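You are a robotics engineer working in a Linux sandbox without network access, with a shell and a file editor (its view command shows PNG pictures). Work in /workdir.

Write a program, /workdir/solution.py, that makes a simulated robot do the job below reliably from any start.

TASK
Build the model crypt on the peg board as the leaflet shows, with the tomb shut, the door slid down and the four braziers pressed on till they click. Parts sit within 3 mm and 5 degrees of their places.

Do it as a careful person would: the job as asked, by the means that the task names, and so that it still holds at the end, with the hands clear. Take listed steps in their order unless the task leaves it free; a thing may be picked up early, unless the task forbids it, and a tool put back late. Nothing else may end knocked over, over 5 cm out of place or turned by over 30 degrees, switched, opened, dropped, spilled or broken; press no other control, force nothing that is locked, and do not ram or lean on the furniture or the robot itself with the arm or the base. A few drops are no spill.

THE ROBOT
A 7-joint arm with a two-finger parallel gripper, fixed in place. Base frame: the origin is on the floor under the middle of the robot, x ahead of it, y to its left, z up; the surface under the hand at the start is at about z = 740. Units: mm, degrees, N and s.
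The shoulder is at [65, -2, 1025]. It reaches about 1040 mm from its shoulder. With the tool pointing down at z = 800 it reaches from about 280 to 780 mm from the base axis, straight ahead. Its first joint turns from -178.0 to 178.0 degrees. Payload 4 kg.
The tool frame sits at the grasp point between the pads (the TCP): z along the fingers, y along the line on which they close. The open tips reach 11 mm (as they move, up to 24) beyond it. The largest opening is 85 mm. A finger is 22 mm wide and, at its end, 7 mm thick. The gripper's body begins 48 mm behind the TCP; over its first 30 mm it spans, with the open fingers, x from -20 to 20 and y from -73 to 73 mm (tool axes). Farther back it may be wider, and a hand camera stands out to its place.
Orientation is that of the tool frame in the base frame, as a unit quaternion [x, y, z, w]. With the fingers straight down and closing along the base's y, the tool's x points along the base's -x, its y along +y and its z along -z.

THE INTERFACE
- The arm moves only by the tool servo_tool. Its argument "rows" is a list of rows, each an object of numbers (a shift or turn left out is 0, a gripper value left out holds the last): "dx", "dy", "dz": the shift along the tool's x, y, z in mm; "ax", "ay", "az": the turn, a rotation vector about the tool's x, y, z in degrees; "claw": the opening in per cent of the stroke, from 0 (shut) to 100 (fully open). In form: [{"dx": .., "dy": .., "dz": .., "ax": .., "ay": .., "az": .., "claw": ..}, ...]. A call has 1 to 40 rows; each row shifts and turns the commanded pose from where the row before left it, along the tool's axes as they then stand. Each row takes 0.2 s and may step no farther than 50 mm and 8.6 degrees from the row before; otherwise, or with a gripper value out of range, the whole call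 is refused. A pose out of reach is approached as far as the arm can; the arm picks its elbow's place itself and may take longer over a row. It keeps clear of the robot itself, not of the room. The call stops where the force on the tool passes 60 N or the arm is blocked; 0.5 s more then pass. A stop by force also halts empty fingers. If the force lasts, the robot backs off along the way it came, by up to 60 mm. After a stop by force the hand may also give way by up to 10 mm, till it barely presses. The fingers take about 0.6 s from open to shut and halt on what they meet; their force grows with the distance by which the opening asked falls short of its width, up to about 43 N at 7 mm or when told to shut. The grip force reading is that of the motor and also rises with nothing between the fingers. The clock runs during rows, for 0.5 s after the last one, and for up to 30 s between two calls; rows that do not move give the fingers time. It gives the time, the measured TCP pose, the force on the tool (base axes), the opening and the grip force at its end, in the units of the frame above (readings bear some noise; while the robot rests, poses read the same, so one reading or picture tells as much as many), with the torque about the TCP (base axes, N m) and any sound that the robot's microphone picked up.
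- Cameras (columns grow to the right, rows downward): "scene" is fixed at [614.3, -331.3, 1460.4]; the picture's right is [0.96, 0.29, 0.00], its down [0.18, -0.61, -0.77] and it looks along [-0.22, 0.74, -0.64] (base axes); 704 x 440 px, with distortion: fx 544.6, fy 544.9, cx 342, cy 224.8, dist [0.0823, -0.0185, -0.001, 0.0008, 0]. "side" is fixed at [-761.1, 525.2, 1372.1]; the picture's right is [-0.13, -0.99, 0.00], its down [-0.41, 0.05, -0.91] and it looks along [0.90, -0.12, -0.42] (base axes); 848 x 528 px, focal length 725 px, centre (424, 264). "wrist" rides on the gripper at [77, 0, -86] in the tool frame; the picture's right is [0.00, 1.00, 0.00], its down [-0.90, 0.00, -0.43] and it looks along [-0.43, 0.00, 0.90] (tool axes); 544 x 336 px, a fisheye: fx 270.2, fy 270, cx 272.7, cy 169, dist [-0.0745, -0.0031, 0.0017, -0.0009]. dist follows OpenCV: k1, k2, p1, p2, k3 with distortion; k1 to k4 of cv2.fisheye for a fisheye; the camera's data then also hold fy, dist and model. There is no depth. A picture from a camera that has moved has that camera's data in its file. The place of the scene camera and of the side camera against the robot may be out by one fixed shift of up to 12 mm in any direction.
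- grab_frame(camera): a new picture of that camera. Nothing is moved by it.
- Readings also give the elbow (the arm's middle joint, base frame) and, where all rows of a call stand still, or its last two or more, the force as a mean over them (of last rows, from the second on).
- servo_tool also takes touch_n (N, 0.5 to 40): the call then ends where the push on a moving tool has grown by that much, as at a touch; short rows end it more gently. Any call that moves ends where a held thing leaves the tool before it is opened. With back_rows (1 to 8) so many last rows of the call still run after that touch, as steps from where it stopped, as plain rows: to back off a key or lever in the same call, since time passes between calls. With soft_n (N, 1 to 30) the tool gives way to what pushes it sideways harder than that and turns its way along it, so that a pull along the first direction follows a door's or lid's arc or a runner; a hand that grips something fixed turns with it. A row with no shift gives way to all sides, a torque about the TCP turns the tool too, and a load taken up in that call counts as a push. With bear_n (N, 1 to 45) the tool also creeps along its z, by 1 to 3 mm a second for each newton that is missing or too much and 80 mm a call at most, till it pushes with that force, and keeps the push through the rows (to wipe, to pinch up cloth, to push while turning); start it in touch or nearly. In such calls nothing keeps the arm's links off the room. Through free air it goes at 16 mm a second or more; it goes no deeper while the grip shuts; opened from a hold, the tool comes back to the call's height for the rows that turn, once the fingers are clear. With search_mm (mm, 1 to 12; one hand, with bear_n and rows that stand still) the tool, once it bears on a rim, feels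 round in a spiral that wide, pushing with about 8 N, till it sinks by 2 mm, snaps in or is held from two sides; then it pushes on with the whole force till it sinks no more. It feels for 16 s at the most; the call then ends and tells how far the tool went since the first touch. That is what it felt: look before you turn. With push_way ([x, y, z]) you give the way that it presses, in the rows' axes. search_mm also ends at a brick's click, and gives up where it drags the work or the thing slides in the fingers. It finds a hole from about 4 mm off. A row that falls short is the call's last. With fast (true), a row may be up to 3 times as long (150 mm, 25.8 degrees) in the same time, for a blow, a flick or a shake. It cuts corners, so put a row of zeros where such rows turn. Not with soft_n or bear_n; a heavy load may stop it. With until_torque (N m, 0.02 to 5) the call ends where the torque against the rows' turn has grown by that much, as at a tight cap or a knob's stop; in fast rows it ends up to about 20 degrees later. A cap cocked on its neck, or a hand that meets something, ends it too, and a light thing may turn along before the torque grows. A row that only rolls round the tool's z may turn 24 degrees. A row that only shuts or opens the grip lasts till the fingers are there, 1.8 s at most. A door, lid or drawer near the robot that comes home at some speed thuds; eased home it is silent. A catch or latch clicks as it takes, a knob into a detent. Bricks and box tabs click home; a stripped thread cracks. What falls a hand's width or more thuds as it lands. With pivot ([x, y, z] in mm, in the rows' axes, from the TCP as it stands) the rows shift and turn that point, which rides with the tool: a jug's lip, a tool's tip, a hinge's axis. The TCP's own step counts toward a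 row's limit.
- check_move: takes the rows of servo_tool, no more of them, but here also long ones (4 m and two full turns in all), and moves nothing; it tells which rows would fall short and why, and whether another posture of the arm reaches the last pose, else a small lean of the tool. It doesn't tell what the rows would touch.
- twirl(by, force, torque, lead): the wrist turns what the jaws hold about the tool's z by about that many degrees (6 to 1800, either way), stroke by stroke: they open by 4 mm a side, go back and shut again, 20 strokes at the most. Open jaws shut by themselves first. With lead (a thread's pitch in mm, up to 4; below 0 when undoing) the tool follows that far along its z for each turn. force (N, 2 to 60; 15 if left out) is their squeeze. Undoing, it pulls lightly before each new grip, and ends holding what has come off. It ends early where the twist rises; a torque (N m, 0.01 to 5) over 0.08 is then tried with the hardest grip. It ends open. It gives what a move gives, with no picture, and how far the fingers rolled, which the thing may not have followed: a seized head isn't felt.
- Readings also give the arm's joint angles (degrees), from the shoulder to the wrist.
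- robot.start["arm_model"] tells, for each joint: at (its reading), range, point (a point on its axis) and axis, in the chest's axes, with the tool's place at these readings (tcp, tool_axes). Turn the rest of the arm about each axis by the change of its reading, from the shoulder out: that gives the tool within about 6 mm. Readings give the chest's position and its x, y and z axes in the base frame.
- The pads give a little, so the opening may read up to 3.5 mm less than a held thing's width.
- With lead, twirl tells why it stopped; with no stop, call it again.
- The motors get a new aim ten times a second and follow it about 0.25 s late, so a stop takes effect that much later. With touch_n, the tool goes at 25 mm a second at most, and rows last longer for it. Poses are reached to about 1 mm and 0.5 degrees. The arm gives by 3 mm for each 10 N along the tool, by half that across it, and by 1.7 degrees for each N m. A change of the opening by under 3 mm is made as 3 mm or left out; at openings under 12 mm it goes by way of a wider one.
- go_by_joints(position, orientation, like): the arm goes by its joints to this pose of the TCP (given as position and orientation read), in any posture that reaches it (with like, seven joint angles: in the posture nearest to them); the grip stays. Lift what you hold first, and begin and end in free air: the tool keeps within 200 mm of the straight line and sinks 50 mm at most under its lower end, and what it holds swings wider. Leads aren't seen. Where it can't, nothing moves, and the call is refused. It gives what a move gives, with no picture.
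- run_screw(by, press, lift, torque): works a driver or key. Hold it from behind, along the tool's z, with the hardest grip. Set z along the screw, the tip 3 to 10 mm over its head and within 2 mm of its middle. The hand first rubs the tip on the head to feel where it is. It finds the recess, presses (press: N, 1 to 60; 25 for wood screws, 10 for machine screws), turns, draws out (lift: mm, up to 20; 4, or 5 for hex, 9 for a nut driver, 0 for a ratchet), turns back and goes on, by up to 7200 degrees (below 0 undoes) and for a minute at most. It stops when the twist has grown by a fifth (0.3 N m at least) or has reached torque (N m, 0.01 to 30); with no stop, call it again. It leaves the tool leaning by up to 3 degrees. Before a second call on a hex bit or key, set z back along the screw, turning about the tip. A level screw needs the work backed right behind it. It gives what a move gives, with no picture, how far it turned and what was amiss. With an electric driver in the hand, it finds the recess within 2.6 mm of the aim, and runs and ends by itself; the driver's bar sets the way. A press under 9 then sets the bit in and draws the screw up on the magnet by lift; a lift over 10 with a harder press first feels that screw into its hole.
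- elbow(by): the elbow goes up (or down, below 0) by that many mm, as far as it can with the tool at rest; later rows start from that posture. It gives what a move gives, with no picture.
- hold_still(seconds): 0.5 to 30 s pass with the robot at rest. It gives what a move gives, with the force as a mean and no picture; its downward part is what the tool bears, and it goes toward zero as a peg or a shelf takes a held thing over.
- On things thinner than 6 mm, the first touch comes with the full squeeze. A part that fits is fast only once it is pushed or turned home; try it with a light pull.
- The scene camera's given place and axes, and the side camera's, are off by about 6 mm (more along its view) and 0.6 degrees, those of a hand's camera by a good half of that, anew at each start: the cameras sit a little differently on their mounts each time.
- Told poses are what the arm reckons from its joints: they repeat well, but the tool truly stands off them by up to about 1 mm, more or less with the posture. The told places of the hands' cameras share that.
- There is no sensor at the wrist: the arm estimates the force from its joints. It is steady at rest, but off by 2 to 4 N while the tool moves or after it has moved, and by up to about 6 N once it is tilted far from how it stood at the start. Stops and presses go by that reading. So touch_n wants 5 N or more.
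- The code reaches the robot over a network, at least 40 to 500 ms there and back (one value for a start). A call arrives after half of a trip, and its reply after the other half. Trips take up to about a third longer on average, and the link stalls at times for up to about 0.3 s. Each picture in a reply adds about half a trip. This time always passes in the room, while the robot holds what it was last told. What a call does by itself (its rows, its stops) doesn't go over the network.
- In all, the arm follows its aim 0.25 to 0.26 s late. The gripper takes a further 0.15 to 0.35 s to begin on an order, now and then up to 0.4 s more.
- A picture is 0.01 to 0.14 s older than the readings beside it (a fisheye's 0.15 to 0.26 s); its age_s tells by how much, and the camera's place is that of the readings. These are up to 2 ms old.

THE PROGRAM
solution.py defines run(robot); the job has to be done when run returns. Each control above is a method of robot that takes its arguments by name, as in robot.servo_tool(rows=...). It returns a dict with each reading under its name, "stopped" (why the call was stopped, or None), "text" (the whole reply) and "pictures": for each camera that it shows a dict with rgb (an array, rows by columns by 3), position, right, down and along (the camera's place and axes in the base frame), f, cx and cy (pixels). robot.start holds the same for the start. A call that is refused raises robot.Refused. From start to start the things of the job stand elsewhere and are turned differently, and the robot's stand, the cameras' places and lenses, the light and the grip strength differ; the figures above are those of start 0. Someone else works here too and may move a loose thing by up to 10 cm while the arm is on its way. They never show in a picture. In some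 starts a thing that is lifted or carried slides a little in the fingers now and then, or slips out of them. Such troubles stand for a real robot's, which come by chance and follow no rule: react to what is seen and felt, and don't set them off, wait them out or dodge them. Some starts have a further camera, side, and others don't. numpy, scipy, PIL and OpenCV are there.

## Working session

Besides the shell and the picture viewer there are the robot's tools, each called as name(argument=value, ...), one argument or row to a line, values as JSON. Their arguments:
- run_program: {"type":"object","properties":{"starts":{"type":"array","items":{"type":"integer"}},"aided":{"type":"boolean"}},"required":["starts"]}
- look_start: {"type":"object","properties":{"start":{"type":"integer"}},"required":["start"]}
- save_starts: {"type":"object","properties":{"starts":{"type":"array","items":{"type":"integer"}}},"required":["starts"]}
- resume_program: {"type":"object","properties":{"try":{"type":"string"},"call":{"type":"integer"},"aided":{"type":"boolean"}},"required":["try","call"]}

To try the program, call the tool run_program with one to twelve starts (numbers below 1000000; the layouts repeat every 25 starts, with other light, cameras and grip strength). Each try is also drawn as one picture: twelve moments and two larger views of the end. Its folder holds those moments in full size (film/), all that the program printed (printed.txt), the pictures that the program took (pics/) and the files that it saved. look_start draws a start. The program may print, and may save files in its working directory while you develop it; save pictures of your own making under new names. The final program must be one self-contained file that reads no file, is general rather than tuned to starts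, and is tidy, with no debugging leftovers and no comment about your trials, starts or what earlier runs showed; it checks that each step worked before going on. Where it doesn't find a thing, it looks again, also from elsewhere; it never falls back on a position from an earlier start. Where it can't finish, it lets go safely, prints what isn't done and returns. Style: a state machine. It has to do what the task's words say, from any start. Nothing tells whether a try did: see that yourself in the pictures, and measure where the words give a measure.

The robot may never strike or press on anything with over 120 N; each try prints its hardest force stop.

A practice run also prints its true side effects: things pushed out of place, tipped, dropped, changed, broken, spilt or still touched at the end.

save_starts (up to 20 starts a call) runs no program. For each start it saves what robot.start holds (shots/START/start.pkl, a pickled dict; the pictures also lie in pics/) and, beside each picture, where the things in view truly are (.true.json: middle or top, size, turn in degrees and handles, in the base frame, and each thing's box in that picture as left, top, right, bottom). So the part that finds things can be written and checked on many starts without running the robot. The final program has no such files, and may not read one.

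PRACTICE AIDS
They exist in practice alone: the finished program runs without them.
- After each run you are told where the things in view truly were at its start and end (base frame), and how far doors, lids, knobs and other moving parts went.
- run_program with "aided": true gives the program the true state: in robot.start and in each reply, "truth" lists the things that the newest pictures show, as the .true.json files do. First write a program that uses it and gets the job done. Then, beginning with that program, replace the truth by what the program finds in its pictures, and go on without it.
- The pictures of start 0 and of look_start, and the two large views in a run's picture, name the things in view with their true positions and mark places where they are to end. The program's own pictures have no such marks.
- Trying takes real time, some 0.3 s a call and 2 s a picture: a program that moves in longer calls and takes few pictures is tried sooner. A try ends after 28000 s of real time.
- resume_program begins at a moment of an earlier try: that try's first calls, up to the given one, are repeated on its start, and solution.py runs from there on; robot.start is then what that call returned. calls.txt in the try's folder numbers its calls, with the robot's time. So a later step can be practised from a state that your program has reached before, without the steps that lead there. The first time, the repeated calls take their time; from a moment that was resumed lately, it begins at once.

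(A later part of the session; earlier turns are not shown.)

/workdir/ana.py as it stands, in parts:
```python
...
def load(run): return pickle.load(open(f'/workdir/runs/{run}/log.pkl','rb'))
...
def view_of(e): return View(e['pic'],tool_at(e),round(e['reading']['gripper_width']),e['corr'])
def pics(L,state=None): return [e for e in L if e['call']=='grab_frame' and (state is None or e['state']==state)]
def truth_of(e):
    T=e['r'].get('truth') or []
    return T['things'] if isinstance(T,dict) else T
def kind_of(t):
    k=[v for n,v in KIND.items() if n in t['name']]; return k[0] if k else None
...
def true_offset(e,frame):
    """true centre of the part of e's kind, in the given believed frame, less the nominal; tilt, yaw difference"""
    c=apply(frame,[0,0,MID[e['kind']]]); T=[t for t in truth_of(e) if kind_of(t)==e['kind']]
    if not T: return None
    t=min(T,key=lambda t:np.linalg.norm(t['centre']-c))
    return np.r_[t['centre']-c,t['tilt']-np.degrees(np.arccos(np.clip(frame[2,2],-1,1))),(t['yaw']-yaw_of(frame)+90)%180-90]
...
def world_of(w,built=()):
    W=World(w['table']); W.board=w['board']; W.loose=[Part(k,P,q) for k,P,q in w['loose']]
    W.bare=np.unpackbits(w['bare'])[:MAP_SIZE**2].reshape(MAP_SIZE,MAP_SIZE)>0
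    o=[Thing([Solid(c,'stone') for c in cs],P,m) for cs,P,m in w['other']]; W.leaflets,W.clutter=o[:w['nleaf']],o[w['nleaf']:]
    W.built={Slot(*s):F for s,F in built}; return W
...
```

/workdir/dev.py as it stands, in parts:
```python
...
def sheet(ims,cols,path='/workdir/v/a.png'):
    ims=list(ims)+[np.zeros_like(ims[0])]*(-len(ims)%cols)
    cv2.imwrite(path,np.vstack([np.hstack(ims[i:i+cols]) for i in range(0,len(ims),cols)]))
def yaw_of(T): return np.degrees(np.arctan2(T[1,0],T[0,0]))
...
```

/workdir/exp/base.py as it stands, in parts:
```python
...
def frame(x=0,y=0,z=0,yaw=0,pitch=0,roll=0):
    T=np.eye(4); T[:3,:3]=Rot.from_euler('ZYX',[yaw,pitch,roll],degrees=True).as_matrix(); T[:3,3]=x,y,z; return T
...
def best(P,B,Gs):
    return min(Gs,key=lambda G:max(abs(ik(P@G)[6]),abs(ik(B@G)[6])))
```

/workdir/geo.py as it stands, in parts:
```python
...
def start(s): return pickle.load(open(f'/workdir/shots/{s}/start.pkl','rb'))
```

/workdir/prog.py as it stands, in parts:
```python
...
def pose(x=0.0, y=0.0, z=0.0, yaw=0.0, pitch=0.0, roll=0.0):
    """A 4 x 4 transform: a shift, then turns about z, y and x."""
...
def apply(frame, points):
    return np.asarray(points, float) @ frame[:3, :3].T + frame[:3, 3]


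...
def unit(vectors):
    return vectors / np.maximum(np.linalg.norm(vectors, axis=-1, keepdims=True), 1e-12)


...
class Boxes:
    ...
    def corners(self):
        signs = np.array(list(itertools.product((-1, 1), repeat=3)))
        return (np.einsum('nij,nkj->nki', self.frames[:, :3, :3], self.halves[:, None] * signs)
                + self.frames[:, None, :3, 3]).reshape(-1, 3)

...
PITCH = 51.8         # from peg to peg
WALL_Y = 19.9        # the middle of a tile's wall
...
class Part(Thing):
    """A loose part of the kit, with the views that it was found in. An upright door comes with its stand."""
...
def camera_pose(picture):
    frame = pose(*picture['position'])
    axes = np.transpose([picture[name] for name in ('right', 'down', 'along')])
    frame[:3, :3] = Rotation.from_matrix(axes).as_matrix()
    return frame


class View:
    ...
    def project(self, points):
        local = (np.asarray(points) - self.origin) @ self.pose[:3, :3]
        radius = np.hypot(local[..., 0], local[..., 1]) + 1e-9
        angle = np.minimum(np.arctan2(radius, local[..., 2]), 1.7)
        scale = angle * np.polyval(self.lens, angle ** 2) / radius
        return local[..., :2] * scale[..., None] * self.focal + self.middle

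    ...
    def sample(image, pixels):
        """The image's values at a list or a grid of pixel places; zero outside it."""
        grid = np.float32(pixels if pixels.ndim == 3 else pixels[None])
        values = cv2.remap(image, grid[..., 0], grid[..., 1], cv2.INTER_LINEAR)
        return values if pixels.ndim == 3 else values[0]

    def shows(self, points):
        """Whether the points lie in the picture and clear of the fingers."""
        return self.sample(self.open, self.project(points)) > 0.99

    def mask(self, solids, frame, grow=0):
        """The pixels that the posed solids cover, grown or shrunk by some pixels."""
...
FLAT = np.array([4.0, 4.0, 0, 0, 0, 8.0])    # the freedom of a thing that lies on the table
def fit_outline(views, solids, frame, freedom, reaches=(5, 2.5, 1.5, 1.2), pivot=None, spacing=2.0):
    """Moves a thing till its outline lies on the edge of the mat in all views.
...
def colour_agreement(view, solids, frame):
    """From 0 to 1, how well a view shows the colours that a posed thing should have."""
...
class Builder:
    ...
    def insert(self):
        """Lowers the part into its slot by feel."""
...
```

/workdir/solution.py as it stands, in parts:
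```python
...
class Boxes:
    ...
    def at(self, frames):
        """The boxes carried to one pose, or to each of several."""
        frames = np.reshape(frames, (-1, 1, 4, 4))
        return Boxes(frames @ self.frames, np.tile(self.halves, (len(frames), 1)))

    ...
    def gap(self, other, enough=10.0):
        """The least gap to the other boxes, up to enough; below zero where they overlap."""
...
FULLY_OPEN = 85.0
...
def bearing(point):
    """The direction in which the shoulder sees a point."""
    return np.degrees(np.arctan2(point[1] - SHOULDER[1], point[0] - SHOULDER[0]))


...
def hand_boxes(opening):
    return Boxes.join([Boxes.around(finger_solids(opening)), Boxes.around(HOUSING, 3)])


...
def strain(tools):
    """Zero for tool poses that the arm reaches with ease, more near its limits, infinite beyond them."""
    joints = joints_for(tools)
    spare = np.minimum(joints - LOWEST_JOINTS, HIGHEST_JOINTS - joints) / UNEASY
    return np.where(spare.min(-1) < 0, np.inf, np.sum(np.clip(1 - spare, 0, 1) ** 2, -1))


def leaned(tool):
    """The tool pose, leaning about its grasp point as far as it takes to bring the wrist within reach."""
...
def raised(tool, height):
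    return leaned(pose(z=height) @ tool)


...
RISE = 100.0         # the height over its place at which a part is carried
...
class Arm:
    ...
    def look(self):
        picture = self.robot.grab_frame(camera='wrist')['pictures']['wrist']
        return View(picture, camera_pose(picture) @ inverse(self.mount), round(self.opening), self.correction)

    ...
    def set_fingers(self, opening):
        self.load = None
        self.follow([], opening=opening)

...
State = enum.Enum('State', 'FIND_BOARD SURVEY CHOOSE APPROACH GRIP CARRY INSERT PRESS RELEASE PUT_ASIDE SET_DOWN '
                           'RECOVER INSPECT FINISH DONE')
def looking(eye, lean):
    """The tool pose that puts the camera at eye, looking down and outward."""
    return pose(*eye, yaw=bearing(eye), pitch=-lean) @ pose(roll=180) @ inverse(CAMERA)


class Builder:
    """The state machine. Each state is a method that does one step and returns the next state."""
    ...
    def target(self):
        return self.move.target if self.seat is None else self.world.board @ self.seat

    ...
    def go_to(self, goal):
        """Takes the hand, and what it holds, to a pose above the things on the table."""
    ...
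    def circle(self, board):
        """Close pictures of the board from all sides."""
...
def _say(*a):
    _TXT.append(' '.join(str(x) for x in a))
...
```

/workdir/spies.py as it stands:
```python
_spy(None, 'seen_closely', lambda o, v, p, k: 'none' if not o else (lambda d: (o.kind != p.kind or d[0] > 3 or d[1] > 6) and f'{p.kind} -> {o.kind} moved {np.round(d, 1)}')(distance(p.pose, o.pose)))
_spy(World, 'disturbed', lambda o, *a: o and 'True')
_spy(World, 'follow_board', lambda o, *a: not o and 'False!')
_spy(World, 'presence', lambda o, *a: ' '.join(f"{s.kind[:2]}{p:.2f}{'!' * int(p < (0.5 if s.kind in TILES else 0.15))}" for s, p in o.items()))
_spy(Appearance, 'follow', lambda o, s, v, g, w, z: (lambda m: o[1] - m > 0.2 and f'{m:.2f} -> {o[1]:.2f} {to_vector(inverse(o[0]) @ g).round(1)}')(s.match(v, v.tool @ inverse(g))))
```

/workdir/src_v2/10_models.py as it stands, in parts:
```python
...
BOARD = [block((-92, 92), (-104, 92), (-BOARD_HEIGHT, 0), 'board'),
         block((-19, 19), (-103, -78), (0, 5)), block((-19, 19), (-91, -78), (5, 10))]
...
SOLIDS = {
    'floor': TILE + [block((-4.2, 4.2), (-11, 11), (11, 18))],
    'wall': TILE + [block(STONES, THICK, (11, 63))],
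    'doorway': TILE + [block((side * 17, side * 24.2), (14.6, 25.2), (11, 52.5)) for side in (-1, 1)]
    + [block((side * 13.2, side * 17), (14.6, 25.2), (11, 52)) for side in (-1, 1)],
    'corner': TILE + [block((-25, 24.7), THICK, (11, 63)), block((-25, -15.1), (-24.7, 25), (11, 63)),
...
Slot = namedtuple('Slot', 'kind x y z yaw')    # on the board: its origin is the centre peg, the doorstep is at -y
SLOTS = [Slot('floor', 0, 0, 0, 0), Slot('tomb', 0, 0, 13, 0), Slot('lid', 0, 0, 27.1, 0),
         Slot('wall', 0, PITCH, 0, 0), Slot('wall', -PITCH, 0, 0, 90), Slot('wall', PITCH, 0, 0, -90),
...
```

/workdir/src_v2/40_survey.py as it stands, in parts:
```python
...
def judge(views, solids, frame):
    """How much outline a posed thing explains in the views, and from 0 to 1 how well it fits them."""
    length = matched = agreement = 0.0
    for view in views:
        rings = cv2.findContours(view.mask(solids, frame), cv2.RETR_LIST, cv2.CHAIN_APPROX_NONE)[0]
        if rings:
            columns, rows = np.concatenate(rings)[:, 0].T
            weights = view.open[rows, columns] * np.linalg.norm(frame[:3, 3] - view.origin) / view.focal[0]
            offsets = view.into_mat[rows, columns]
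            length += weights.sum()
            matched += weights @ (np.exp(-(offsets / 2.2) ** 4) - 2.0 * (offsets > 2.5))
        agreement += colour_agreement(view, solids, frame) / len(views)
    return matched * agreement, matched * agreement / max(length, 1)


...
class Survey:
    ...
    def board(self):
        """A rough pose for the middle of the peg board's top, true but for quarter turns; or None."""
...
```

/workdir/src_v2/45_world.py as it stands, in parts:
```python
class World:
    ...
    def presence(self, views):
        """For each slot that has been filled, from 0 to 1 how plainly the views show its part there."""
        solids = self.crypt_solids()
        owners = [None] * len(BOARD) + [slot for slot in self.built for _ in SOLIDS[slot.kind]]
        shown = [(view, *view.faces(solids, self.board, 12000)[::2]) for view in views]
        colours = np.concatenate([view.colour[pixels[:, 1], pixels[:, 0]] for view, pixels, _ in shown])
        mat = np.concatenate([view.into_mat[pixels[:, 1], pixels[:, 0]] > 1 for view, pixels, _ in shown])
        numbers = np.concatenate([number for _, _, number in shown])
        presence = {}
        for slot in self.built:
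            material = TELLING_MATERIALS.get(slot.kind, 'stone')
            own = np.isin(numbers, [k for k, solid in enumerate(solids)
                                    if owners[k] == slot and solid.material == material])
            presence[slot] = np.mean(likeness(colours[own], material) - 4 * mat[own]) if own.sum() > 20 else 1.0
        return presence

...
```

```bash
cd /workdir; cat > /tmp/e4.py <<'E'
import sys; sys.path.insert(0,'/workdir')
from ana import *
from collections import defaultdict
def judge2(views, solids, frame, DARK):
    length = matched = agreement = 0.0
    for view in views:
        rings = cv2.findContours(view.mask(solids, frame), cv2.RETR_LIST, cv2.CHAIN_APPROX_NONE)[0]
        if rings:
            columns, rows = np.concatenate(rings)[:, 0].T
            weights = view.open[rows, columns] * np.linalg.norm(frame[:3, 3] - view.origin) / view.focal[0]
            offsets = view.into_mat[rows, columns]
            length += weights.sum()
            matched += weights @ (np.exp(-(offsets / 2.2) ** 4) - 2.0 * ((offsets > 2.5)&(view.colour[rows,columns,2]>DARK)))
        agreement += colour_agreement(view, solids, frame) / len(views)
    return matched * agreement / max(length, 1)
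R=defaultdict(list)
for run in [r for r in sorted(os.listdir('/workdir/runs')) if r[:3] in ('014','017') and os.path.exists(f'/workdir/runs/{r}/log.pkl')]:
    for e in pics(load(run),'approach'):
        v=view_of(e); p=Part(e['kind'],e['part'])
        f=fit_outline([v],p.solids,p.pose,FLAT,(5,3),spacing=3).pose
        q=[judge2([v],p.solids,f,d) for d in (-9,-0.6,-0.45)]
        R[e['kind']].append(q)
        if q[0]<0.3: print(run,e['n'],e['kind'],'up %.2f'%f[2,2],np.round(q,2),true_offset(e,f))
for k,q in R.items(): print(k,len(q),np.percentile(q,[5,50],axis=0).ravel())
E
timeout 550 python /tmp/e4.py
```

```text
017_start12 500 brazier up 1.00 [0.09 0.16 0.26] [  0.14   0.37  -0.56   0.   -53.37]
017_start12 528 brazier up 1.00 [0.12 0.2  0.26] [  0.19   0.05  -0.56   0.   -46.86]
017_start12 556 brazier up 1.00 [0.09 0.26 0.27] [ -0.33   0.63  -0.56   0.   -57.19]
017_start12 584 brazier up 1.00 [0.2  0.26 0.29] [ 0.17 -0.21 -0.56  0.    7.25]
corner 70 [0.48 0.48 0.48 0.59 0.59 0.59]
floor 24 [0.45 0.45 0.45 0.61 0.61 0.61]
tomb 17 [0.4  0.4  0.4  0.53 0.53 0.53]
lid 18 [0.38 0.38 0.38 0.54 0.54 0.54]
wall 48 [0.5  0.5  0.5  0.62 0.62 0.62]
doorway 15 [0.46 0.46 0.46 0.53 0.53 0.53]
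door 13 [0.47 0.47 0.47 0.56 0.56 0.56]
brazier 92 [0.45 0.45 0.45 0.56 0.56 0.56]
```

```bash
cd /workdir; python - <<'E'
p='src/40_survey.py'; s=open(p).read()
s=s.replace('''    """How much outline a posed thing explains in the views, and from 0 to 1 how well it fits them."""
    length = matched = agreement = 0.0
''','''    """How much outline a posed thing explains in the views, and from 0 to 1 how well it fits them."""
    length = matched = agreement = 0.0
    mirrors_mat = any(solid.material == 'black' for solid in solids)
''')
s=s.replace('''            offsets = view.into_mat[rows, columns]
''','''            offsets = view.into_mat[rows, columns]
            weights[mirrors_mat & (offsets > 1.5) & (view.colour[rows, columns, 2] < -0.45)] = 0
''')
open(p,'w').write(s)
p='src/45_world.py'; s=open(p).read()
s=s.replace('''        owners = [None] * len(BOARD) + [slot for slot in self.built for _ in SOLIDS[slot.kind]]
''','''        owners = [None] * len(BOARD) + [TOMB if solid.material == 'cream' else slot
                                        for slot in self.built for solid in SOLIDS[slot.kind]]
''')
s=s.replace('''        """For each slot that has been filled, from 0 to 1 how plainly the views show its part there."""''','''        """For each filled slot, from 0 to 1 how plainly the views show its part. The lid vouches for the tomb."""''')
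open(p,'w').write(s)
p='src/10_models.py'; s=open(p).read()
s=s.replace('''SLOTS = [Slot('floor', 0, 0, 0, 0), Slot('tomb', 0, 0, 13, 0), Slot('lid', 0, 0, 27.1, 0),''','''TOMB = Slot('tomb', 0, 0, 13, 0)
SLOTS = [Slot('floor', 0, 0, 0, 0), TOMB, Slot('lid', 0, 0, 27.1, 0),''')
open(p,'w').write(s)
E
cat > /tmp/e5.py <<'E'
import sys; sys.path.insert(0,'/workdir')
from ana import *
ims=[]
for run in ['017_start12','017_start13','017_start15','017_start18','014_start4','014_start6']:
    L=load(run); W=world_of([x for x in L if x['call']=='world'][0]['world'])
    lf=min(W.leaflets,key=lambda t:np.linalg.norm(t.pose[:2,3]-W.board[:2,3])); ys=lf.solids[0].corners[:,1]
    y,z=np.meshgrid(np.linspace(ys.max(),ys.min(),520),np.linspace(315,0,400)); pts=apply(lf.pose,np.stack([0*y,y,z],-1))
    P=pics(L); best=None
    for e in P[:60]:
        v=view_of(e); ok=v.shows(pts[::20,::20]).mean(); px=v.project(pts[::20,::20]); area=cv2.contourArea(cv2.convexHull(np.float32(px.reshape(-1,2))))
        s=ok**4*area
        if best is None or s>best[0]: best=(s,v)
    v=best[1]; ims.append(np.uint8(np.clip(v.sample(v.rgb,v.project(pts))[...,::-1],0,255)))
sheet(ims,3)
ims=[]
for run in ['017_start12','017_start13','017_start15','017_start18']:
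    L=load(run); P=pics(L); d=[e for e in P if e['kind']=='door' and e['state']=='approach'][0]['part']
    for side in (-1,1):
        x,z=np.meshgrid(np.linspace(-30,30,300)*-side,np.linspace(55,-5,300)); pts=apply(d,np.stack([x,0*x+2*side,z],-1)); best=None
        for e in P:
            if e['kind']=='door' and e['state']!='approach': break
            o=(camera_pose(e['pic']))[:3,3]; r=o-pts[150,150]; s=(unit(r)@d[:3,1])*side/np.linalg.norm(r)**2
            if (best is None or s>best[0]):
                v=view_of(e)
                if v.shows(pts[::50,::50]).all(): best=(s,v)
        v=best[1]; ims.append(np.uint8(np.clip(1.5*v.sample(v.rgb,v.project(pts))[...,::-1],0,255)))
sheet(ims,4,'/workdir/v/b.png')
E
python /tmp/e5.py; ls v | head -50
```

```text
a.png
b.png
m0.png
m12.png
m18.png
m6.png
```

View /workdir/v/a.png

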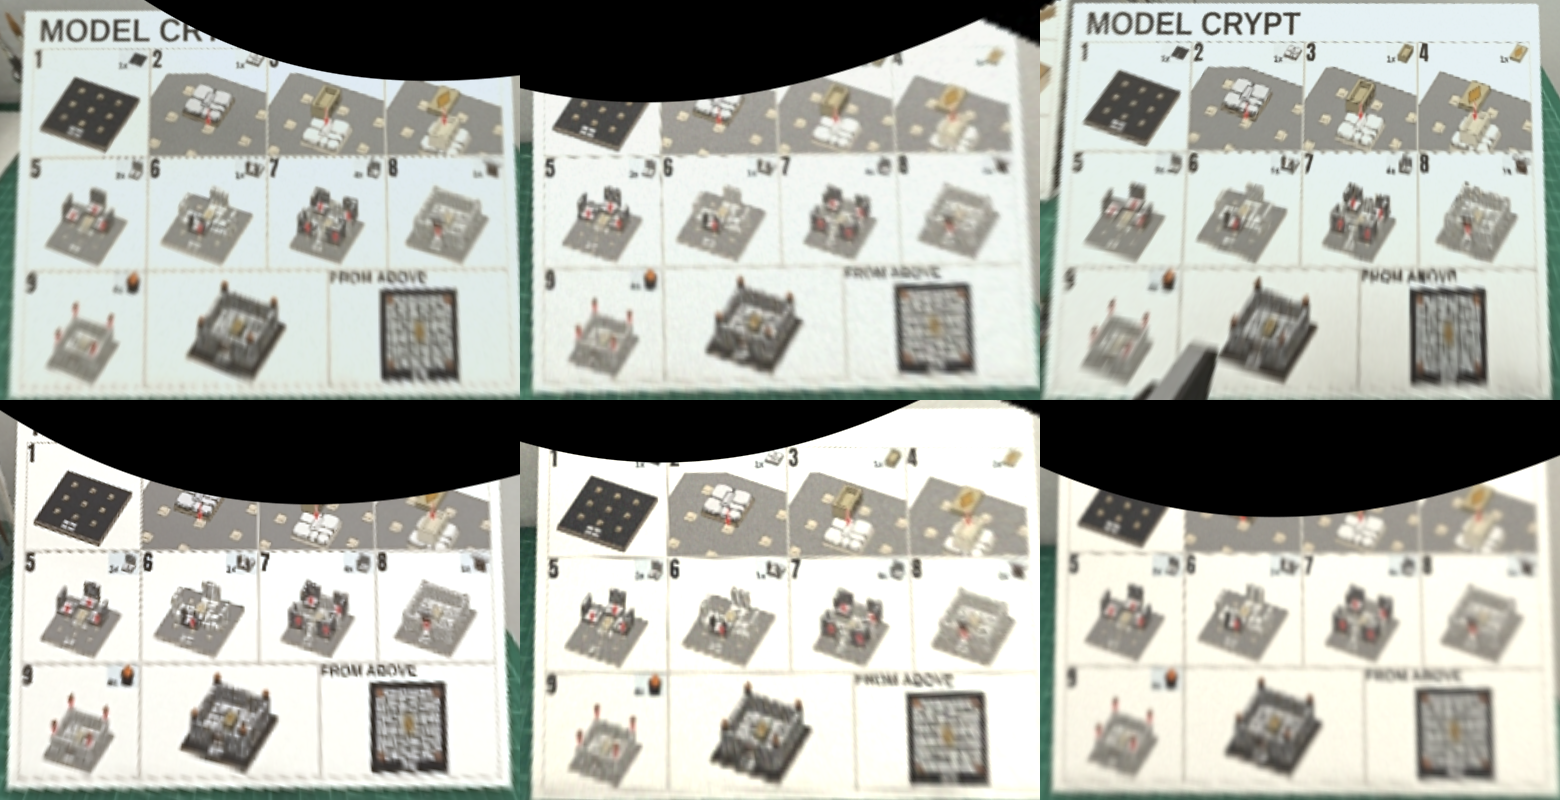

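View /workdir/v/b.png

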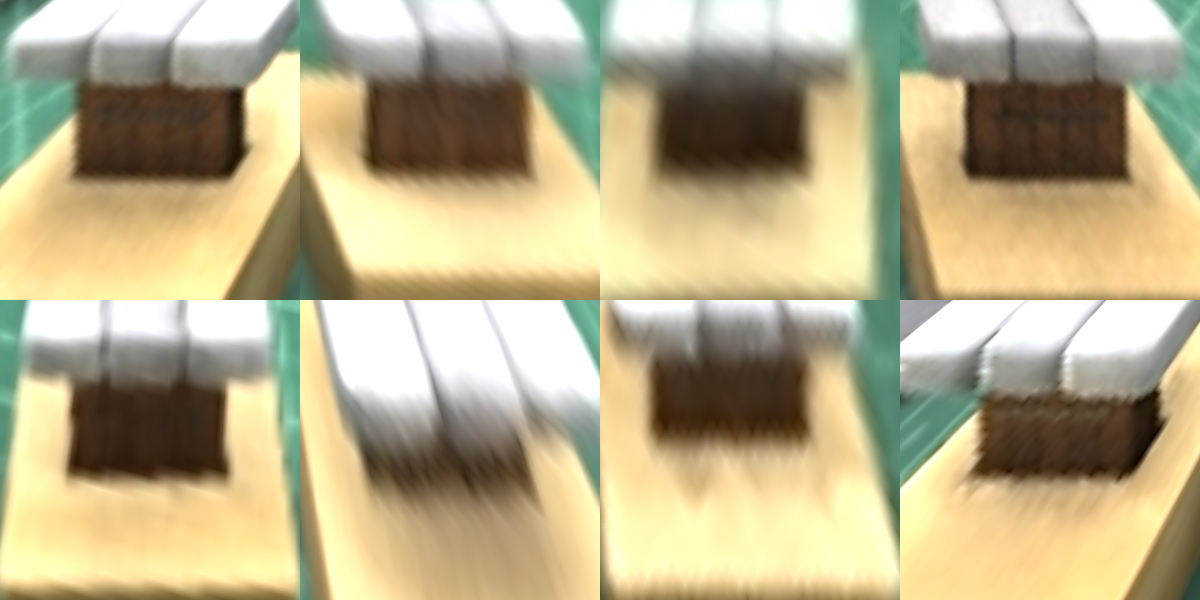

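```bash
cd /workdir; cat > /tmp/e6.py <<'E'
import sys; sys.path.insert(0,'/workdir')
from ana import *
ims=[]
for s in range(12,20):
    L=load(f'017_start{s}'); P=[e for e in pics(L) if any(b[0][0]=='door' for b in e['built'])]
    B=P[-1]['board']; d=B@pose(0,-PITCH-WALL_Y,13)
    t=[t for e in P[::-1] for t in truth_of(e) if kind_of(t)=='door'][0]; rel=(t['yaw']-yaw_of(B)+90)%360-90
    for side in (-1,1):
        x,z=np.meshgrid(np.linspace(-20,20,200)*-side,np.linspace(50,-5,275)); pts=apply(d,np.stack([x,0*x+2*side,z],-1)); c=[]
        for e in P:
            o=(camera_pose(e['pic']))[:3,3]; r=o-pts[150,100]; c.append(((unit(r)@d[:3,1])*side/np.linalg.norm(r)**2,e['n'],e))
        for sc,_,e in sorted(c,key=lambda c:-c[0]):
            v=view_of(e)
            if v.shows(pts[::25,::25]).all(): break
        im=np.uint8(np.clip(2.2*v.sample(v.rgb,v.project(pts))[...,::-1],0,255)); cv2.putText(im,f'{s} {"in" if side>0 else "out"} {rel:.0f}',(3,20),0,0.6,(0,0,255),2); ims.append(im)
sheet(ims,8)
E
python /tmp/e6.py
```

```text
(no output)
```

View /workdir/v/a.png

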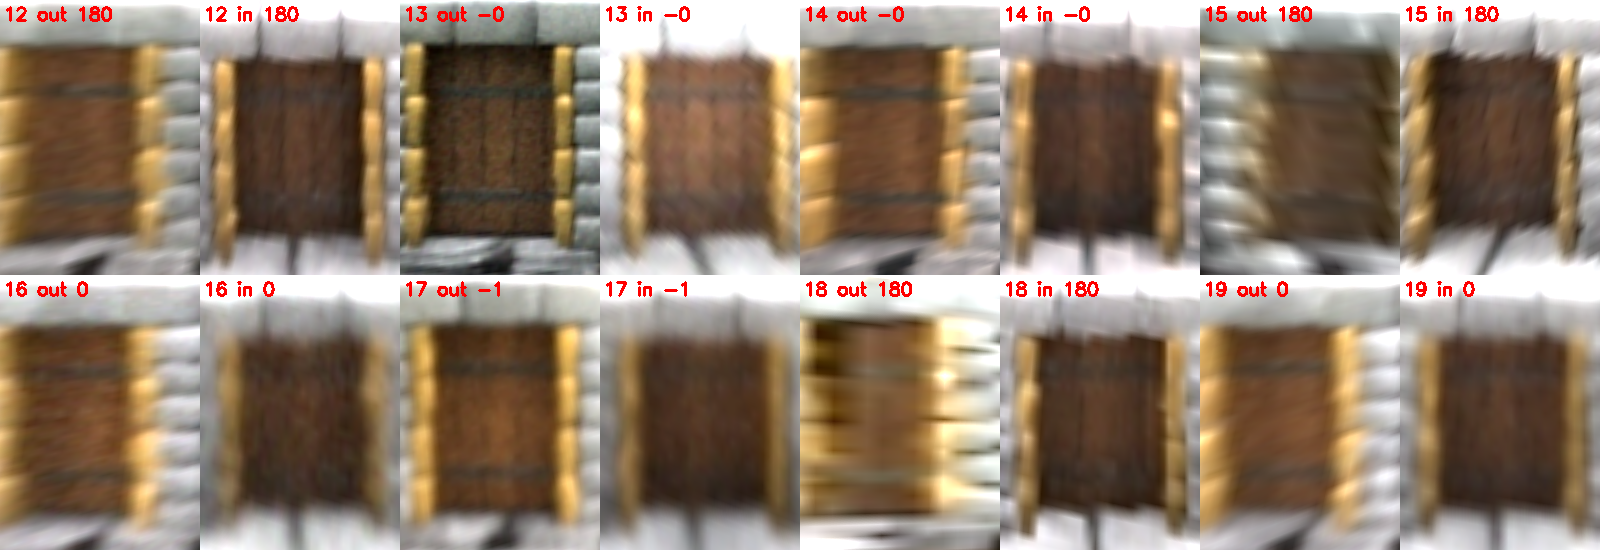

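```bash
cd /workdir
ls shots | tr '\n' ' '; cat build.py; python - <<'E'
import pickle
print({s:round(pickle.load(open(f'/workdir/shots/{s}/start.pkl','rb'))['pictures']['wrist']['f'],2) for s in (2,5,11,20,21,22,23,24)})
E
```

```text
0 1 10 11 12 13 14 15 16 17 18 19 2 20 21 22 23 24 3 4 5 6 7 8 9 import glob, sys
src=''.join(open(f).read() for f in sorted(glob.glob('/workdir/src/*.py'))).rstrip()+'\n'
if 'final' not in sys.argv:
    src+=open('/workdir/tail.py').read().replace("exec(SPIES) if 'SPIES' in globals() else None",open('/workdir/spies.py').read())
open('/workdir/solution.py','w').write(src)
{2: 270.2, 5: 270.2, 11: 270.2, 20: 270.2, 21: 270.2, 22: 270.2, 23: 270.2, 24: 270.2}
```

```bash
cd /workdir; python - <<'E'
import pickle,numpy as np
for s in (2,5,11,20,21,22,23,24):
    d=pickle.load(open(f'/workdir/shots/{s}/start.pkl','rb')); print(s,d['position'],d['pictures']['scene']['position'],d['pictures']['wrist']['cx'])
E
```

```text
2 [474.0, 266.2, 1044.8] [-313.2  521.3 1374.7] 272.7
5 [422.9, 211.4, 1083.4] [ 801.1 -515.2 1778.5] 272.7
11 [450.7, 90.2, 1051.0] [ 839.9 -280.7 1542.1] 272.7
20 [257.4, 380.8, 1033.7] [ 559.4 -358.5 1558.8] 272.7
21 [368.8, 351.2, 1010.1] [ 664.8 -118.4 1587.8] 272.7
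22 [456.7, 141.6, 982.0] [-430.3  533.5 1740. ] 272.7
23 [201.0, 413.2, 1081.2] [ 593.5 -218.6 1631.1] 272.7
24 [303.1, 346.0, 1037.7] [-266.4  503.5 1519.5] 272.7
```

```bash
cd /workdir; cat > exp_drop.py <<'E'

# ---- practice experiment: let parts fall over the board and photograph them
_FIRST = {474: 0, 423: 1, 451: 2, 257: 4, 369: 6, 457: 8, 201: 11, 303: 12}
_carry = Builder.carry
_left = [3]
def _exp(self):
    x = self.arm.robot.start['position'][0]
    first = _FIRST[min(_FIRST, key=lambda k: abs(k - x))]
    if self.seat is None or SLOTS.index(self.slot) < first:
        return _carry(self)
    rng = np.random.default_rng(int(x) + self.arm.robot.n)
    board = self.world.board
    hover = raised(self.target() @ self.hold, RISE)
    off = (board[:2, 3] - self.target()[:2, 3]) * rng.uniform(0, 0.8) + rng.uniform(-18, 18, 2)
    self.go_to(leaned(pose(*off, 5) @ hover))
    _STATE[0] = 'fall'
    self.arm.set_fingers(FULLY_OPEN)
    obstacles = self.world.obstacles()
    _STATE[0] = 'ring'
    for k in range(9):
        r = 70 * (k > 0)
        eye = board[:3, 3] + pose(yaw=bearing(board[:3, 3]) + 45 * k)[:3, :3] @ [r, 0, 265]
        goal = leaned(looking(eye, 0))
        _say('gap', k, hand_boxes(FULLY_OPEN).at(goal).gap(obstacles, 40), strain(goal))
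        if np.isfinite(strain(goal)) and hand_boxes(FULLY_OPEN).at(goal).gap(obstacles, 20) > 15:
            self.go_to(goal); self.arm.look()
    _STATE[0] = 'circle'
    self.circle(board)
    _left[0] -= 1
    SLOTS.remove(self.slot)
    return State.CHOOSE if _left[0] else State.DONE
Builder.carry = _exp
E
python build.py; cat exp_drop.py >> solution.py; python -c "import ast;ast.parse(open('solution.py').read())"
```

```text
(no output)
```

run_program(
  starts=[2,5,11,20,21,22,23,24],
  aided=true,
)

```text
start 2: the program ran to its end; ended at 259 s after 154 calls; force stops 0; side effects: none; picture: runs/018_start2/film.png
truly, at the start (base frame, mm): peg board middle [493.0, 451.0, 752.0], turned -52.0 degrees; pegged floor tile middle [319.0, 387.0, 749.0], turned 22.0 degrees; crypt wall tile middle [422.0, 636.0, 771.0], turned 101.0 degrees; crypt wall tile middle [298.0, 608.0, 771.0], turned 144.0 degrees; crypt wall tile middle [755.0, 300.0, 771.0], turned 18.0 degrees; grooved doorway tile middle [698.0, 223.0, 766.0], turned -38.0 degrees; crypt corner tile middle [333.0, 762.0, 777.0], turned -96.0 degrees; crypt corner tile middle [713.0, 378.0, 777.0], turned -53.0 degrees; crypt corner tile middle [636.0, 302.0, 777.0], turned 88.0 degrees; crypt corner tile middle [405.0, 309.0, 777.0], turned 50.0 degrees; model tomb middle [204.0, 570.0, 749.0], turned -95.0 degrees; tomb lid middle [522.0, 267.0, 746.0], turned 118.0 degrees; model plank door middle [330.0, 502.0, 769.0], turned -27.0 degrees; model brazier middle [439.0, 172.0, 749.0], turned -114.0 degrees; model brazier middle [295.0, 314.0, 749.0], turned -107.0 degrees; model brazier middle [509.0, 127.0, 749.0], turned 80.0 degrees
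truly, at the end (base frame, mm): peg board middle [493.0, 451.0, 752.0], turned -52.0 degrees; pegged floor tile middle [476.0, 451.0, 766.0], turned -53.0 degrees; crypt wall tile middle [422.0, 636.0, 771.0], turned 101.0 degrees; crypt wall tile middle [298.0, 608.0, 771.0], turned 144.0 degrees; crypt wall tile middle [755.0, 300.0, 771.0], turned 18.0 degrees; grooved doorway tile middle [698.0, 223.0, 766.0], turned -38.0 degrees; crypt corner tile middle [333.0, 762.0, 777.0], turned -96.0 degrees; crypt corner tile middle [713.0, 378.0, 777.0], turned -53.0 degrees; crypt corner tile middle [636.0, 302.0, 777.0], turned 88.0 degrees; crypt corner tile middle [405.0, 309.0, 777.0], turned 50.0 degrees; model tomb middle [494.0, 404.0, 766.0], turned -48.0 degrees; tomb lid middle [597.0, 606.0, 751.0], turned 131.0 degrees; model plank door middle [330.0, 502.0, 769.0], turned -27.0 degrees; model brazier middle [439.0, 172.0, 749.0], turned -114.0 degrees; model brazier middle [295.0, 314.0, 749.0], turned -107.0 degrees; model brazier middle [509.0, 127.0, 749.0], turned 80.0 degrees
Not in place: 3 x wall, 1 x doorway, 4 x corner, 1 x door, 4 x brazier
t 258.7 surveys 1 tries 3 mishaps 0

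start 5: the program ran to its end; ended at 306 s after 172 calls; force stops 0; side effects: none; picture: runs/018_start5/film.png
truly, at the start (base frame, mm): peg board middle [602.0, 293.0, 752.0], turned 135.0 degrees; pegged floor tile middle [680.0, -60.0, 749.0], turned -138.0 degrees; crypt wall tile middle [349.0, 266.0, 771.0], turned 107.0 degrees; crypt wall tile middle [463.0, 568.0, 771.0], turned -86.0 degrees; crypt wall tile middle [670.0, 88.0, 771.0], turned 175.0 degrees; grooved doorway tile middle [561.0, 1.0, 766.0], turned -140.0 degrees; crypt corner tile middle [535.0, 476.0, 777.0], turned 159.0 degrees; crypt corner tile middle [847.0, 119.0, 777.0], turned 152.0 degrees; crypt corner tile middle [715.0, 179.0, 777.0], turned -63.0 degrees; crypt corner tile middle [353.0, 445.0, 777.0], turned -150.0 degrees; model tomb middle [445.0, 428.0, 749.0], turned -79.0 degrees; tomb lid middle [439.0, 227.0, 746.0], turned -109.0 degrees; model plank door middle [432.0, 327.0, 769.0], turned -39.0 degrees; model brazier middle [281.0, 335.0, 749.0], turned -134.0 degrees; model brazier middle [442.0, 132.0, 749.0], turned -164.0 degrees; model brazier middle [368.0, 149.0, 749.0], turned -93.0 degrees
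truly, at the end (base frame, mm): peg board middle [600.0, 290.0, 752.0], turned 135.0 degrees; pegged floor tile middle [595.0, 286.0, 763.0], turned 135.0 degrees; crypt wall tile middle [349.0, 266.0, 771.0], turned 107.0 degrees; crypt wall tile middle [463.0, 568.0, 771.0], turned -86.0 degrees; crypt wall tile middle [484.0, 200.0, 765.0], turned 166.0 degrees; grooved doorway tile middle [561.0, 1.0, 766.0], turned -140.0 degrees; crypt corner tile middle [535.0, 476.0, 777.0], turned 159.0 degrees; crypt corner tile middle [847.0, 119.0, 777.0], turned 152.0 degrees; crypt corner tile middle [715.0, 179.0, 777.0], turned -63.0 degrees; crypt corner tile middle [353.0, 445.0, 777.0], turned -150.0 degrees; model tomb middle [542.0, 356.0, 763.0], turned -68.0 degrees; tomb lid middle [609.0, 272.0, 773.0], turned -46.0 degrees; model plank door middle [432.0, 327.0, 769.0], turned -39.0 degrees; model brazier middle [281.0, 335.0, 749.0], turned -134.0 degrees; model brazier middle [442.0, 132.0, 749.0], turned -164.0 degrees; model brazier middle [368.0, 149.0, 749.0], turned -93.0 degrees
Not in place: 2 x wall, 1 x doorway, 4 x corner, 1 x door, 4 x brazier
t 305.6 surveys 1 tries 4 mishaps 0

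start 11: the program ran to its end; ended at 487 s after 240 calls; force stops 0; side effects: none; picture: runs/018_start11/film.png
truly, at the start (base frame, mm): peg board middle [669.0, 333.0, 752.0], turned 45.0 degrees; pegged floor tile middle [907.0, 179.0, 749.0], turned 54.0 degrees; crypt wall tile middle [511.0, 401.0, 771.0], turned 48.0 degrees; crypt wall tile middle [552.0, 499.0, 771.0], turned 164.0 degrees; crypt wall tile middle [812.0, 207.0, 771.0], turned -158.0 degrees; grooved doorway tile middle [805.0, 79.0, 766.0], turned -40.0 degrees; crypt corner tile middle [503.0, 172.0, 777.0], turned -15.0 degrees; crypt corner tile middle [630.0, 159.0, 777.0], turned -98.0 degrees; crypt corner tile middle [694.0, -1.0, 777.0], turned -152.0 degrees; crypt corner tile middle [426.0, 497.0, 777.0], turned -76.0 degrees; model tomb middle [448.0, 657.0, 749.0], turned -99.0 degrees; tomb lid middle [649.0, 63.0, 746.0], turned 2.0 degrees; model plank door middle [425.0, 367.0, 769.0], turned -45.0 degrees; model brazier middle [457.0, 304.0, 749.0], turned -82.0 degrees; model brazier middle [355.0, 408.0, 749.0], turned 105.0 degrees; model brazier middle [772.0, 18.0, 749.0], turned 95.0 degrees
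truly, at the end (base frame, mm): peg board middle [669.0, 333.0, 752.0], turned 45.0 degrees; pegged floor tile middle [665.0, 337.0, 763.0], turned 45.0 degrees; crypt wall tile middle [508.0, 402.0, 765.0], turned -61.0 degrees; crypt wall tile middle [552.0, 499.0, 771.0], turned 164.0 degrees; crypt wall tile middle [586.0, 229.0, 765.0], turned 163.0 degrees; grooved doorway tile middle [805.0, 79.0, 766.0], turned -40.0 degrees; crypt corner tile middle [503.0, 172.0, 777.0], turned -15.0 degrees; crypt corner tile middle [630.0, 159.0, 777.0], turned -98.0 degrees; crypt corner tile middle [694.0, -1.0, 777.0], turned -152.0 degrees; crypt corner tile middle [426.0, 497.0, 777.0], turned -76.0 degrees; model tomb middle [665.0, 337.0, 776.0], turned -136.0 degrees; tomb lid middle [647.0, 300.0, 761.0], turned -135.0 degrees; model plank door middle [425.0, 367.0, 769.0], turned -45.0 degrees; model brazier middle [457.0, 304.0, 749.0], turned -82.0 degrees; model brazier middle [355.0, 408.0, 749.0], turned 105.0 degrees; model brazier middle [772.0, 18.0, 749.0], turned 95.0 degrees
Not in place: 1 x wall, 1 x doorway, 4 x corner, 1 x door, 4 x brazier
t 486.7 surveys 2 tries 9 mishaps 0

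start 20: the program ran to its end; ended at 628 s after 273 calls; force stops 0; side effects: none; picture: runs/018_start20/film.png
truly, at the start (base frame, mm): peg board middle [570.0, 375.0, 752.0], turned -32.0 degrees; pegged floor tile middle [526.0, 156.0, 749.0], turned 38.0 degrees; crypt wall tile middle [367.0, 529.0, 771.0], turned 135.0 degrees; crypt wall tile middle [317.0, 466.0, 771.0], turned 25.0 degrees; crypt wall tile middle [660.0, 112.0, 771.0], turned -120.0 degrees; grooved doorway tile middle [874.0, 307.0, 766.0], turned 172.0 degrees; crypt corner tile middle [342.0, 671.0, 777.0], turned 176.0 degrees; crypt corner tile middle [677.0, 221.0, 777.0], turned 0.0 degrees; crypt corner tile middle [828.0, 211.0, 777.0], turned 145.0 degrees; crypt corner tile middle [303.0, 336.0, 777.0], turned 114.0 degrees; model tomb middle [393.0, 264.0, 749.0], turned -36.0 degrees; tomb lid middle [419.0, 224.0, 746.0], turned -55.0 degrees; model plank door middle [399.0, 433.0, 769.0], turned -37.0 degrees; model brazier middle [428.0, 580.0, 749.0], turned -50.0 degrees; model brazier middle [502.0, 233.0, 749.0], turned 103.0 degrees; model brazier middle [356.0, 395.0, 749.0], turned 74.0 degrees
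truly, at the end (base frame, mm): peg board middle [570.0, 375.0, 752.0], turned -32.0 degrees; pegged floor tile middle [574.0, 380.0, 763.0], turned -32.0 degrees; crypt wall tile middle [477.0, 487.0, 765.0], turned 117.0 degrees; crypt wall tile middle [601.0, 424.0, 785.0], turned -32.0 degrees; crypt wall tile middle [725.0, 344.0, 765.0], turned -33.0 degrees; grooved doorway tile middle [544.0, 288.0, 785.0], turned 139.0 degrees; crypt corner tile middle [342.0, 671.0, 777.0], turned 176.0 degrees; crypt corner tile middle [677.0, 221.0, 777.0], turned 0.0 degrees; crypt corner tile middle [828.0, 211.0, 777.0], turned 145.0 degrees; crypt corner tile middle [303.0, 336.0, 777.0], turned 114.0 degrees; model tomb middle [574.0, 380.0, 776.0], turned -32.0 degrees; tomb lid middle [574.0, 381.0, 788.0], turned -32.0 degrees; model plank door middle [399.0, 433.0, 769.0], turned -37.0 degrees; model brazier middle [428.0, 580.0, 749.0], turned -50.0 degrees; model brazier middle [502.0, 233.0, 749.0], turned 103.0 degrees; model brazier middle [356.0, 395.0, 749.0], turned 74.0 degrees
Not in place: 4 x corner, 1 x door, 4 x brazier
t 627.5 surveys 3 tries 9 mishaps 0

start 21: the program ran to its end; ended at 560 s after 250 calls; force stops 0; side effects: none; picture: runs/018_start21/film.png
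truly, at the start (base frame, mm): peg board middle [555.0, 454.0, 752.0], turned 41.0 degrees; pegged floor tile middle [719.0, 306.0, 749.0], turned 48.0 degrees; crypt wall tile middle [298.0, 563.0, 771.0], turned 136.0 degrees; crypt wall tile middle [290.0, 418.0, 771.0], turned -71.0 degrees; crypt wall tile middle [711.0, 166.0, 771.0], turned 149.0 degrees; grooved doorway tile middle [501.0, 282.0, 766.0], turned -46.0 degrees; crypt corner tile middle [473.0, 678.0, 777.0], turned 161.0 degrees; crypt corner tile middle [787.0, 393.0, 777.0], turned -33.0 degrees; crypt corner tile middle [592.0, 164.0, 777.0], turned -166.0 degrees; crypt corner tile middle [425.0, 598.0, 777.0], turned -3.0 degrees; model tomb middle [349.0, 670.0, 749.0], turned 131.0 degrees; tomb lid middle [380.0, 369.0, 746.0], turned -128.0 degrees; model plank door middle [352.0, 488.0, 769.0], turned -12.0 degrees; model brazier middle [343.0, 321.0, 749.0], turned 10.0 degrees; model brazier middle [626.0, 264.0, 749.0], turned -68.0 degrees; model brazier middle [518.0, 198.0, 749.0], turned -87.0 degrees
truly, at the end (base frame, mm): peg board middle [555.0, 453.0, 752.0], turned 41.0 degrees; pegged floor tile middle [551.0, 457.0, 763.0], turned 41.0 degrees; crypt wall tile middle [517.0, 497.0, 785.0], turned 41.0 degrees; crypt wall tile middle [512.0, 424.0, 785.0], turned 130.0 degrees; crypt wall tile middle [590.0, 491.0, 785.0], turned -49.0 degrees; grooved doorway tile middle [581.0, 414.0, 788.0], turned -143.0 degrees; crypt corner tile middle [473.0, 678.0, 777.0], turned 161.0 degrees; crypt corner tile middle [787.0, 393.0, 777.0], turned -33.0 degrees; crypt corner tile middle [514.0, 325.0, 773.0], turned 132.0 degrees; crypt corner tile middle [402.0,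 445.0, 772.0], turned 130.0 degrees; model tomb middle [551.0, 457.0, 776.0], turned 40.0 degrees; tomb lid middle [550.0, 457.0, 788.0], turned 40.0 degrees; model plank door middle [352.0, 488.0, 769.0], turned -12.0 degrees; model brazier middle [343.0, 321.0, 749.0], turned 10.0 degrees; model brazier middle [626.0, 264.0, 749.0], turned -68.0 degrees; model brazier middle [518.0, 198.0, 749.0], turned -87.0 degrees
Not in place: 2 x corner, 1 x door, 4 x brazier
t 559.1 surveys 1 tries 9 mishaps 0

start 22: the program ran to its end; ended at 526 s after 269 calls; force stops 0; side effects: none; picture: runs/018_start22/film.png
truly, at the start (base frame, mm): peg board middle [549.0, 338.0, 752.0], turned -43.0 degrees; pegged floor tile middle [400.0, 230.0, 749.0], turned -61.0 degrees; crypt wall tile middle [397.0, 440.0, 771.0], turned 8.0 degrees; crypt wall tile middle [219.0, 336.0, 771.0], turned -138.0 degrees; crypt wall tile middle [655.0, 152.0, 771.0], turned -26.0 degrees; grooved doorway tile middle [607.0, 16.0, 766.0], turned 115.0 degrees; crypt corner tile middle [456.0, 506.0, 777.0], turned 153.0 degrees; crypt corner tile middle [514.0, 126.0, 777.0], turned 34.0 degrees; crypt corner tile middle [719.0, 234.0, 777.0], turned 47.0 degrees; crypt corner tile middle [367.0, 561.0, 777.0], turned 61.0 degrees; model tomb middle [506.0, 654.0, 749.0], turned -35.0 degrees; tomb lid middle [771.0, 162.0, 746.0], turned 120.0 degrees; model plank door middle [363.0, 372.0, 769.0], turned -49.0 degrees; model brazier middle [279.0, 507.0, 749.0], turned -37.0 degrees; model brazier middle [220.0, 424.0, 749.0], turned 65.0 degrees; model brazier middle [453.0, 154.0, 749.0], turned 99.0 degrees
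truly, at the end (base frame, mm): peg board middle [549.0, 336.0, 752.0], turned -43.0 degrees; pegged floor tile middle [553.0, 341.0, 763.0], turned -44.0 degrees; crypt wall tile middle [397.0, 440.0, 771.0], turned 8.0 degrees; crypt wall tile middle [219.0, 336.0, 771.0], turned -138.0 degrees; crypt wall tile middle [618.0, 192.0, 771.0], turned -18.0 degrees; grooved doorway tile middle [607.0, 16.0, 766.0], turned 115.0 degrees; crypt corner tile middle [456.0, 506.0, 777.0], turned 153.0 degrees; crypt corner tile middle [514.0, 126.0, 777.0], turned 34.0 degrees; crypt corner tile middle [719.0, 234.0, 777.0], turned 47.0 degrees; crypt corner tile middle [367.0, 561.0, 777.0], turned 61.0 degrees; model tomb middle [553.0, 341.0, 776.0], turned -44.0 degrees; tomb lid middle [553.0, 342.0, 788.0], turned -43.0 degrees; model plank door middle [363.0, 372.0, 769.0], turned -49.0 degrees; model brazier middle [279.0, 507.0, 749.0], turned -37.0 degrees; model brazier middle [220.0, 424.0, 749.0], turned 65.0 degrees; model brazier middle [453.0, 154.0, 749.0], turned 99.0 degrees
Not in place: 3 x wall, 1 x doorway, 4 x corner, 1 x door, 4 x brazier
t 525.8 surveys 2 tries 31 mishaps 26

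start 23: the program ran to its end; ended at 838 s after 430 calls; force stops 0; side effects: none; picture: runs/018_start23/film.png
truly, at the start (base frame, mm): peg board middle [496.0, 367.0, 752.0], turned -140.0 degrees; pegged floor tile middle [412.0, 208.0, 749.0], turned -57.0 degrees; crypt wall tile middle [372.0, 702.0, 771.0], turned 44.0 degrees; crypt wall tile middle [309.0, 607.0, 771.0], turned -156.0 degrees; crypt wall tile middle [691.0, 158.0, 771.0], turned 84.0 degrees; grooved doorway tile middle [608.0, 98.0, 766.0], turned -58.0 degrees; crypt corner tile middle [370.0, 484.0, 777.0], turned -176.0 degrees; crypt corner tile middle [758.0, 219.0, 777.0], turned 50.0 degrees; crypt corner tile middle [807.0, 308.0, 777.0], turned 94.0 degrees; crypt corner tile middle [199.0, 495.0, 777.0], turned -153.0 degrees; model tomb middle [192.0, 381.0, 749.0], turned 17.0 degrees; tomb lid middle [475.0, 131.0, 746.0], turned 126.0 degrees; model plank door middle [288.0, 308.0, 769.0], turned -60.0 degrees; model brazier middle [297.0, 402.0, 749.0], turned 66.0 degrees; model brazier middle [655.0, 339.0, 749.0], turned 52.0 degrees; model brazier middle [344.0, 243.0, 749.0], turned 26.0 degrees
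truly, at the end (base frame, mm): peg board middle [496.0, 367.0, 752.0], turned -140.0 degrees; pegged floor tile middle [500.0, 363.0, 763.0], turned -141.0 degrees; crypt wall tile middle [460.0, 329.0, 785.0], turned 130.0 degrees; crypt wall tile middle [532.0, 323.0, 785.0], turned -140.0 degrees; crypt wall tile middle [540.0, 396.0, 785.0], turned -50.0 degrees; grooved doorway tile middle [466.0, 403.0, 780.0], turned 40.0 degrees; crypt corner tile middle [426.0, 370.0, 791.0], turned 40.0 degrees; crypt corner tile middle [506.0, 435.0, 791.0], turned -50.0 degrees; crypt corner tile middle [493.0, 290.0, 791.0], turned 130.0 degrees; crypt corner tile middle [572.0, 356.0, 791.0], turned -141.0 degrees; model tomb middle [500.0, 363.0, 776.0], turned -141.0 degrees; tomb lid middle [500.0, 363.0, 788.0], turned -141.0 degrees; model plank door middle [475.0, 381.0, 788.0], turned -153.0 degrees; model brazier middle [547.0, 371.0, 781.0], turned -100.0 degrees; model brazier middle [655.0, 339.0, 749.0], turned 52.0 degrees; model brazier middle [344.0, 243.0, 749.0], turned 26.0 degrees
Not in place: 2 x brazier
t 837.9 surveys 3 tries 25 mishaps 0

start 24: the program ran to its end; ended at 895 s after 368 calls; force stops 0; side effects: none; picture: runs/018_start24/film.png
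truly, at the start (base frame, mm): peg board middle [413.0, 356.0, 752.0], turned -45.0 degrees; pegged floor tile middle [221.0, 306.0, 749.0], turned 128.0 degrees; crypt wall tile middle [256.0, 557.0, 771.0], turned -97.0 degrees; crypt wall tile middle [354.0, 518.0, 771.0], turned -173.0 degrees; crypt wall tile middle [492.0, 18.0, 771.0], turned 66.0 degrees; grooved doorway tile middle [483.0, 192.0, 766.0], turned -20.0 degrees; crypt corner tile middle [273.0, 703.0, 777.0], turned -74.0 degrees; crypt corner tile middle [583.0, 298.0, 777.0], turned -60.0 degrees; crypt corner tile middle [389.0, 150.0, 777.0], turned -47.0 degrees; crypt corner tile middle [101.0, 469.0, 777.0], turned 15.0 degrees; model tomb middle [190.0, 629.0, 749.0], turned -45.0 degrees; tomb lid middle [324.0, 202.0, 746.0], turned -151.0 degrees; model plank door middle [229.0, 474.0, 769.0], turned -30.0 degrees; model brazier middle [134.0, 390.0, 749.0], turned 15.0 degrees; model brazier middle [290.0, 288.0, 749.0], turned -123.0 degrees; model brazier middle [461.0, 125.0, 749.0], turned 45.0 degrees
truly, at the end (base frame, mm): peg board middle [413.0, 356.0, 752.0], turned -45.0 degrees; pegged floor tile middle [417.0, 361.0, 763.0], turned -45.0 degrees; crypt wall tile middle [454.0, 325.0, 785.0], turned -135.0 degrees; crypt wall tile middle [454.0, 397.0, 785.0], turned -45.0 degrees; crypt wall tile middle [381.0, 398.0, 785.0], turned 45.0 degrees; grooved doorway tile middle [381.0, 324.0, 780.0], turned 135.0 degrees; crypt corner tile middle [491.0, 361.0, 791.0], turned -135.0 degrees; crypt corner tile middle [344.0, 361.0, 791.0], turned 45.0 degrees; crypt corner tile middle [417.0, 288.0, 791.0], turned 135.0 degrees; crypt corner tile middle [417.0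, 434.0, 791.0], turned -45.0 degrees; model tomb middle [418.0, 361.0, 776.0], turned -45.0 degrees; tomb lid middle [417.0, 361.0, 788.0], turned 135.0 degrees; model plank door middle [367.0, 311.0, 792.0], turned -45.0 degrees; model brazier middle [327.0, 282.0, 749.0], turned 136.0 degrees; model brazier middle [290.0, 288.0, 749.0], turned -123.0 degrees; model brazier middle [399.0, 301.0, 782.0], turned -86.0 degrees
Not in place: 1 x brazier
t 894.4 surveys 2 tries 17 mishaps 0
```

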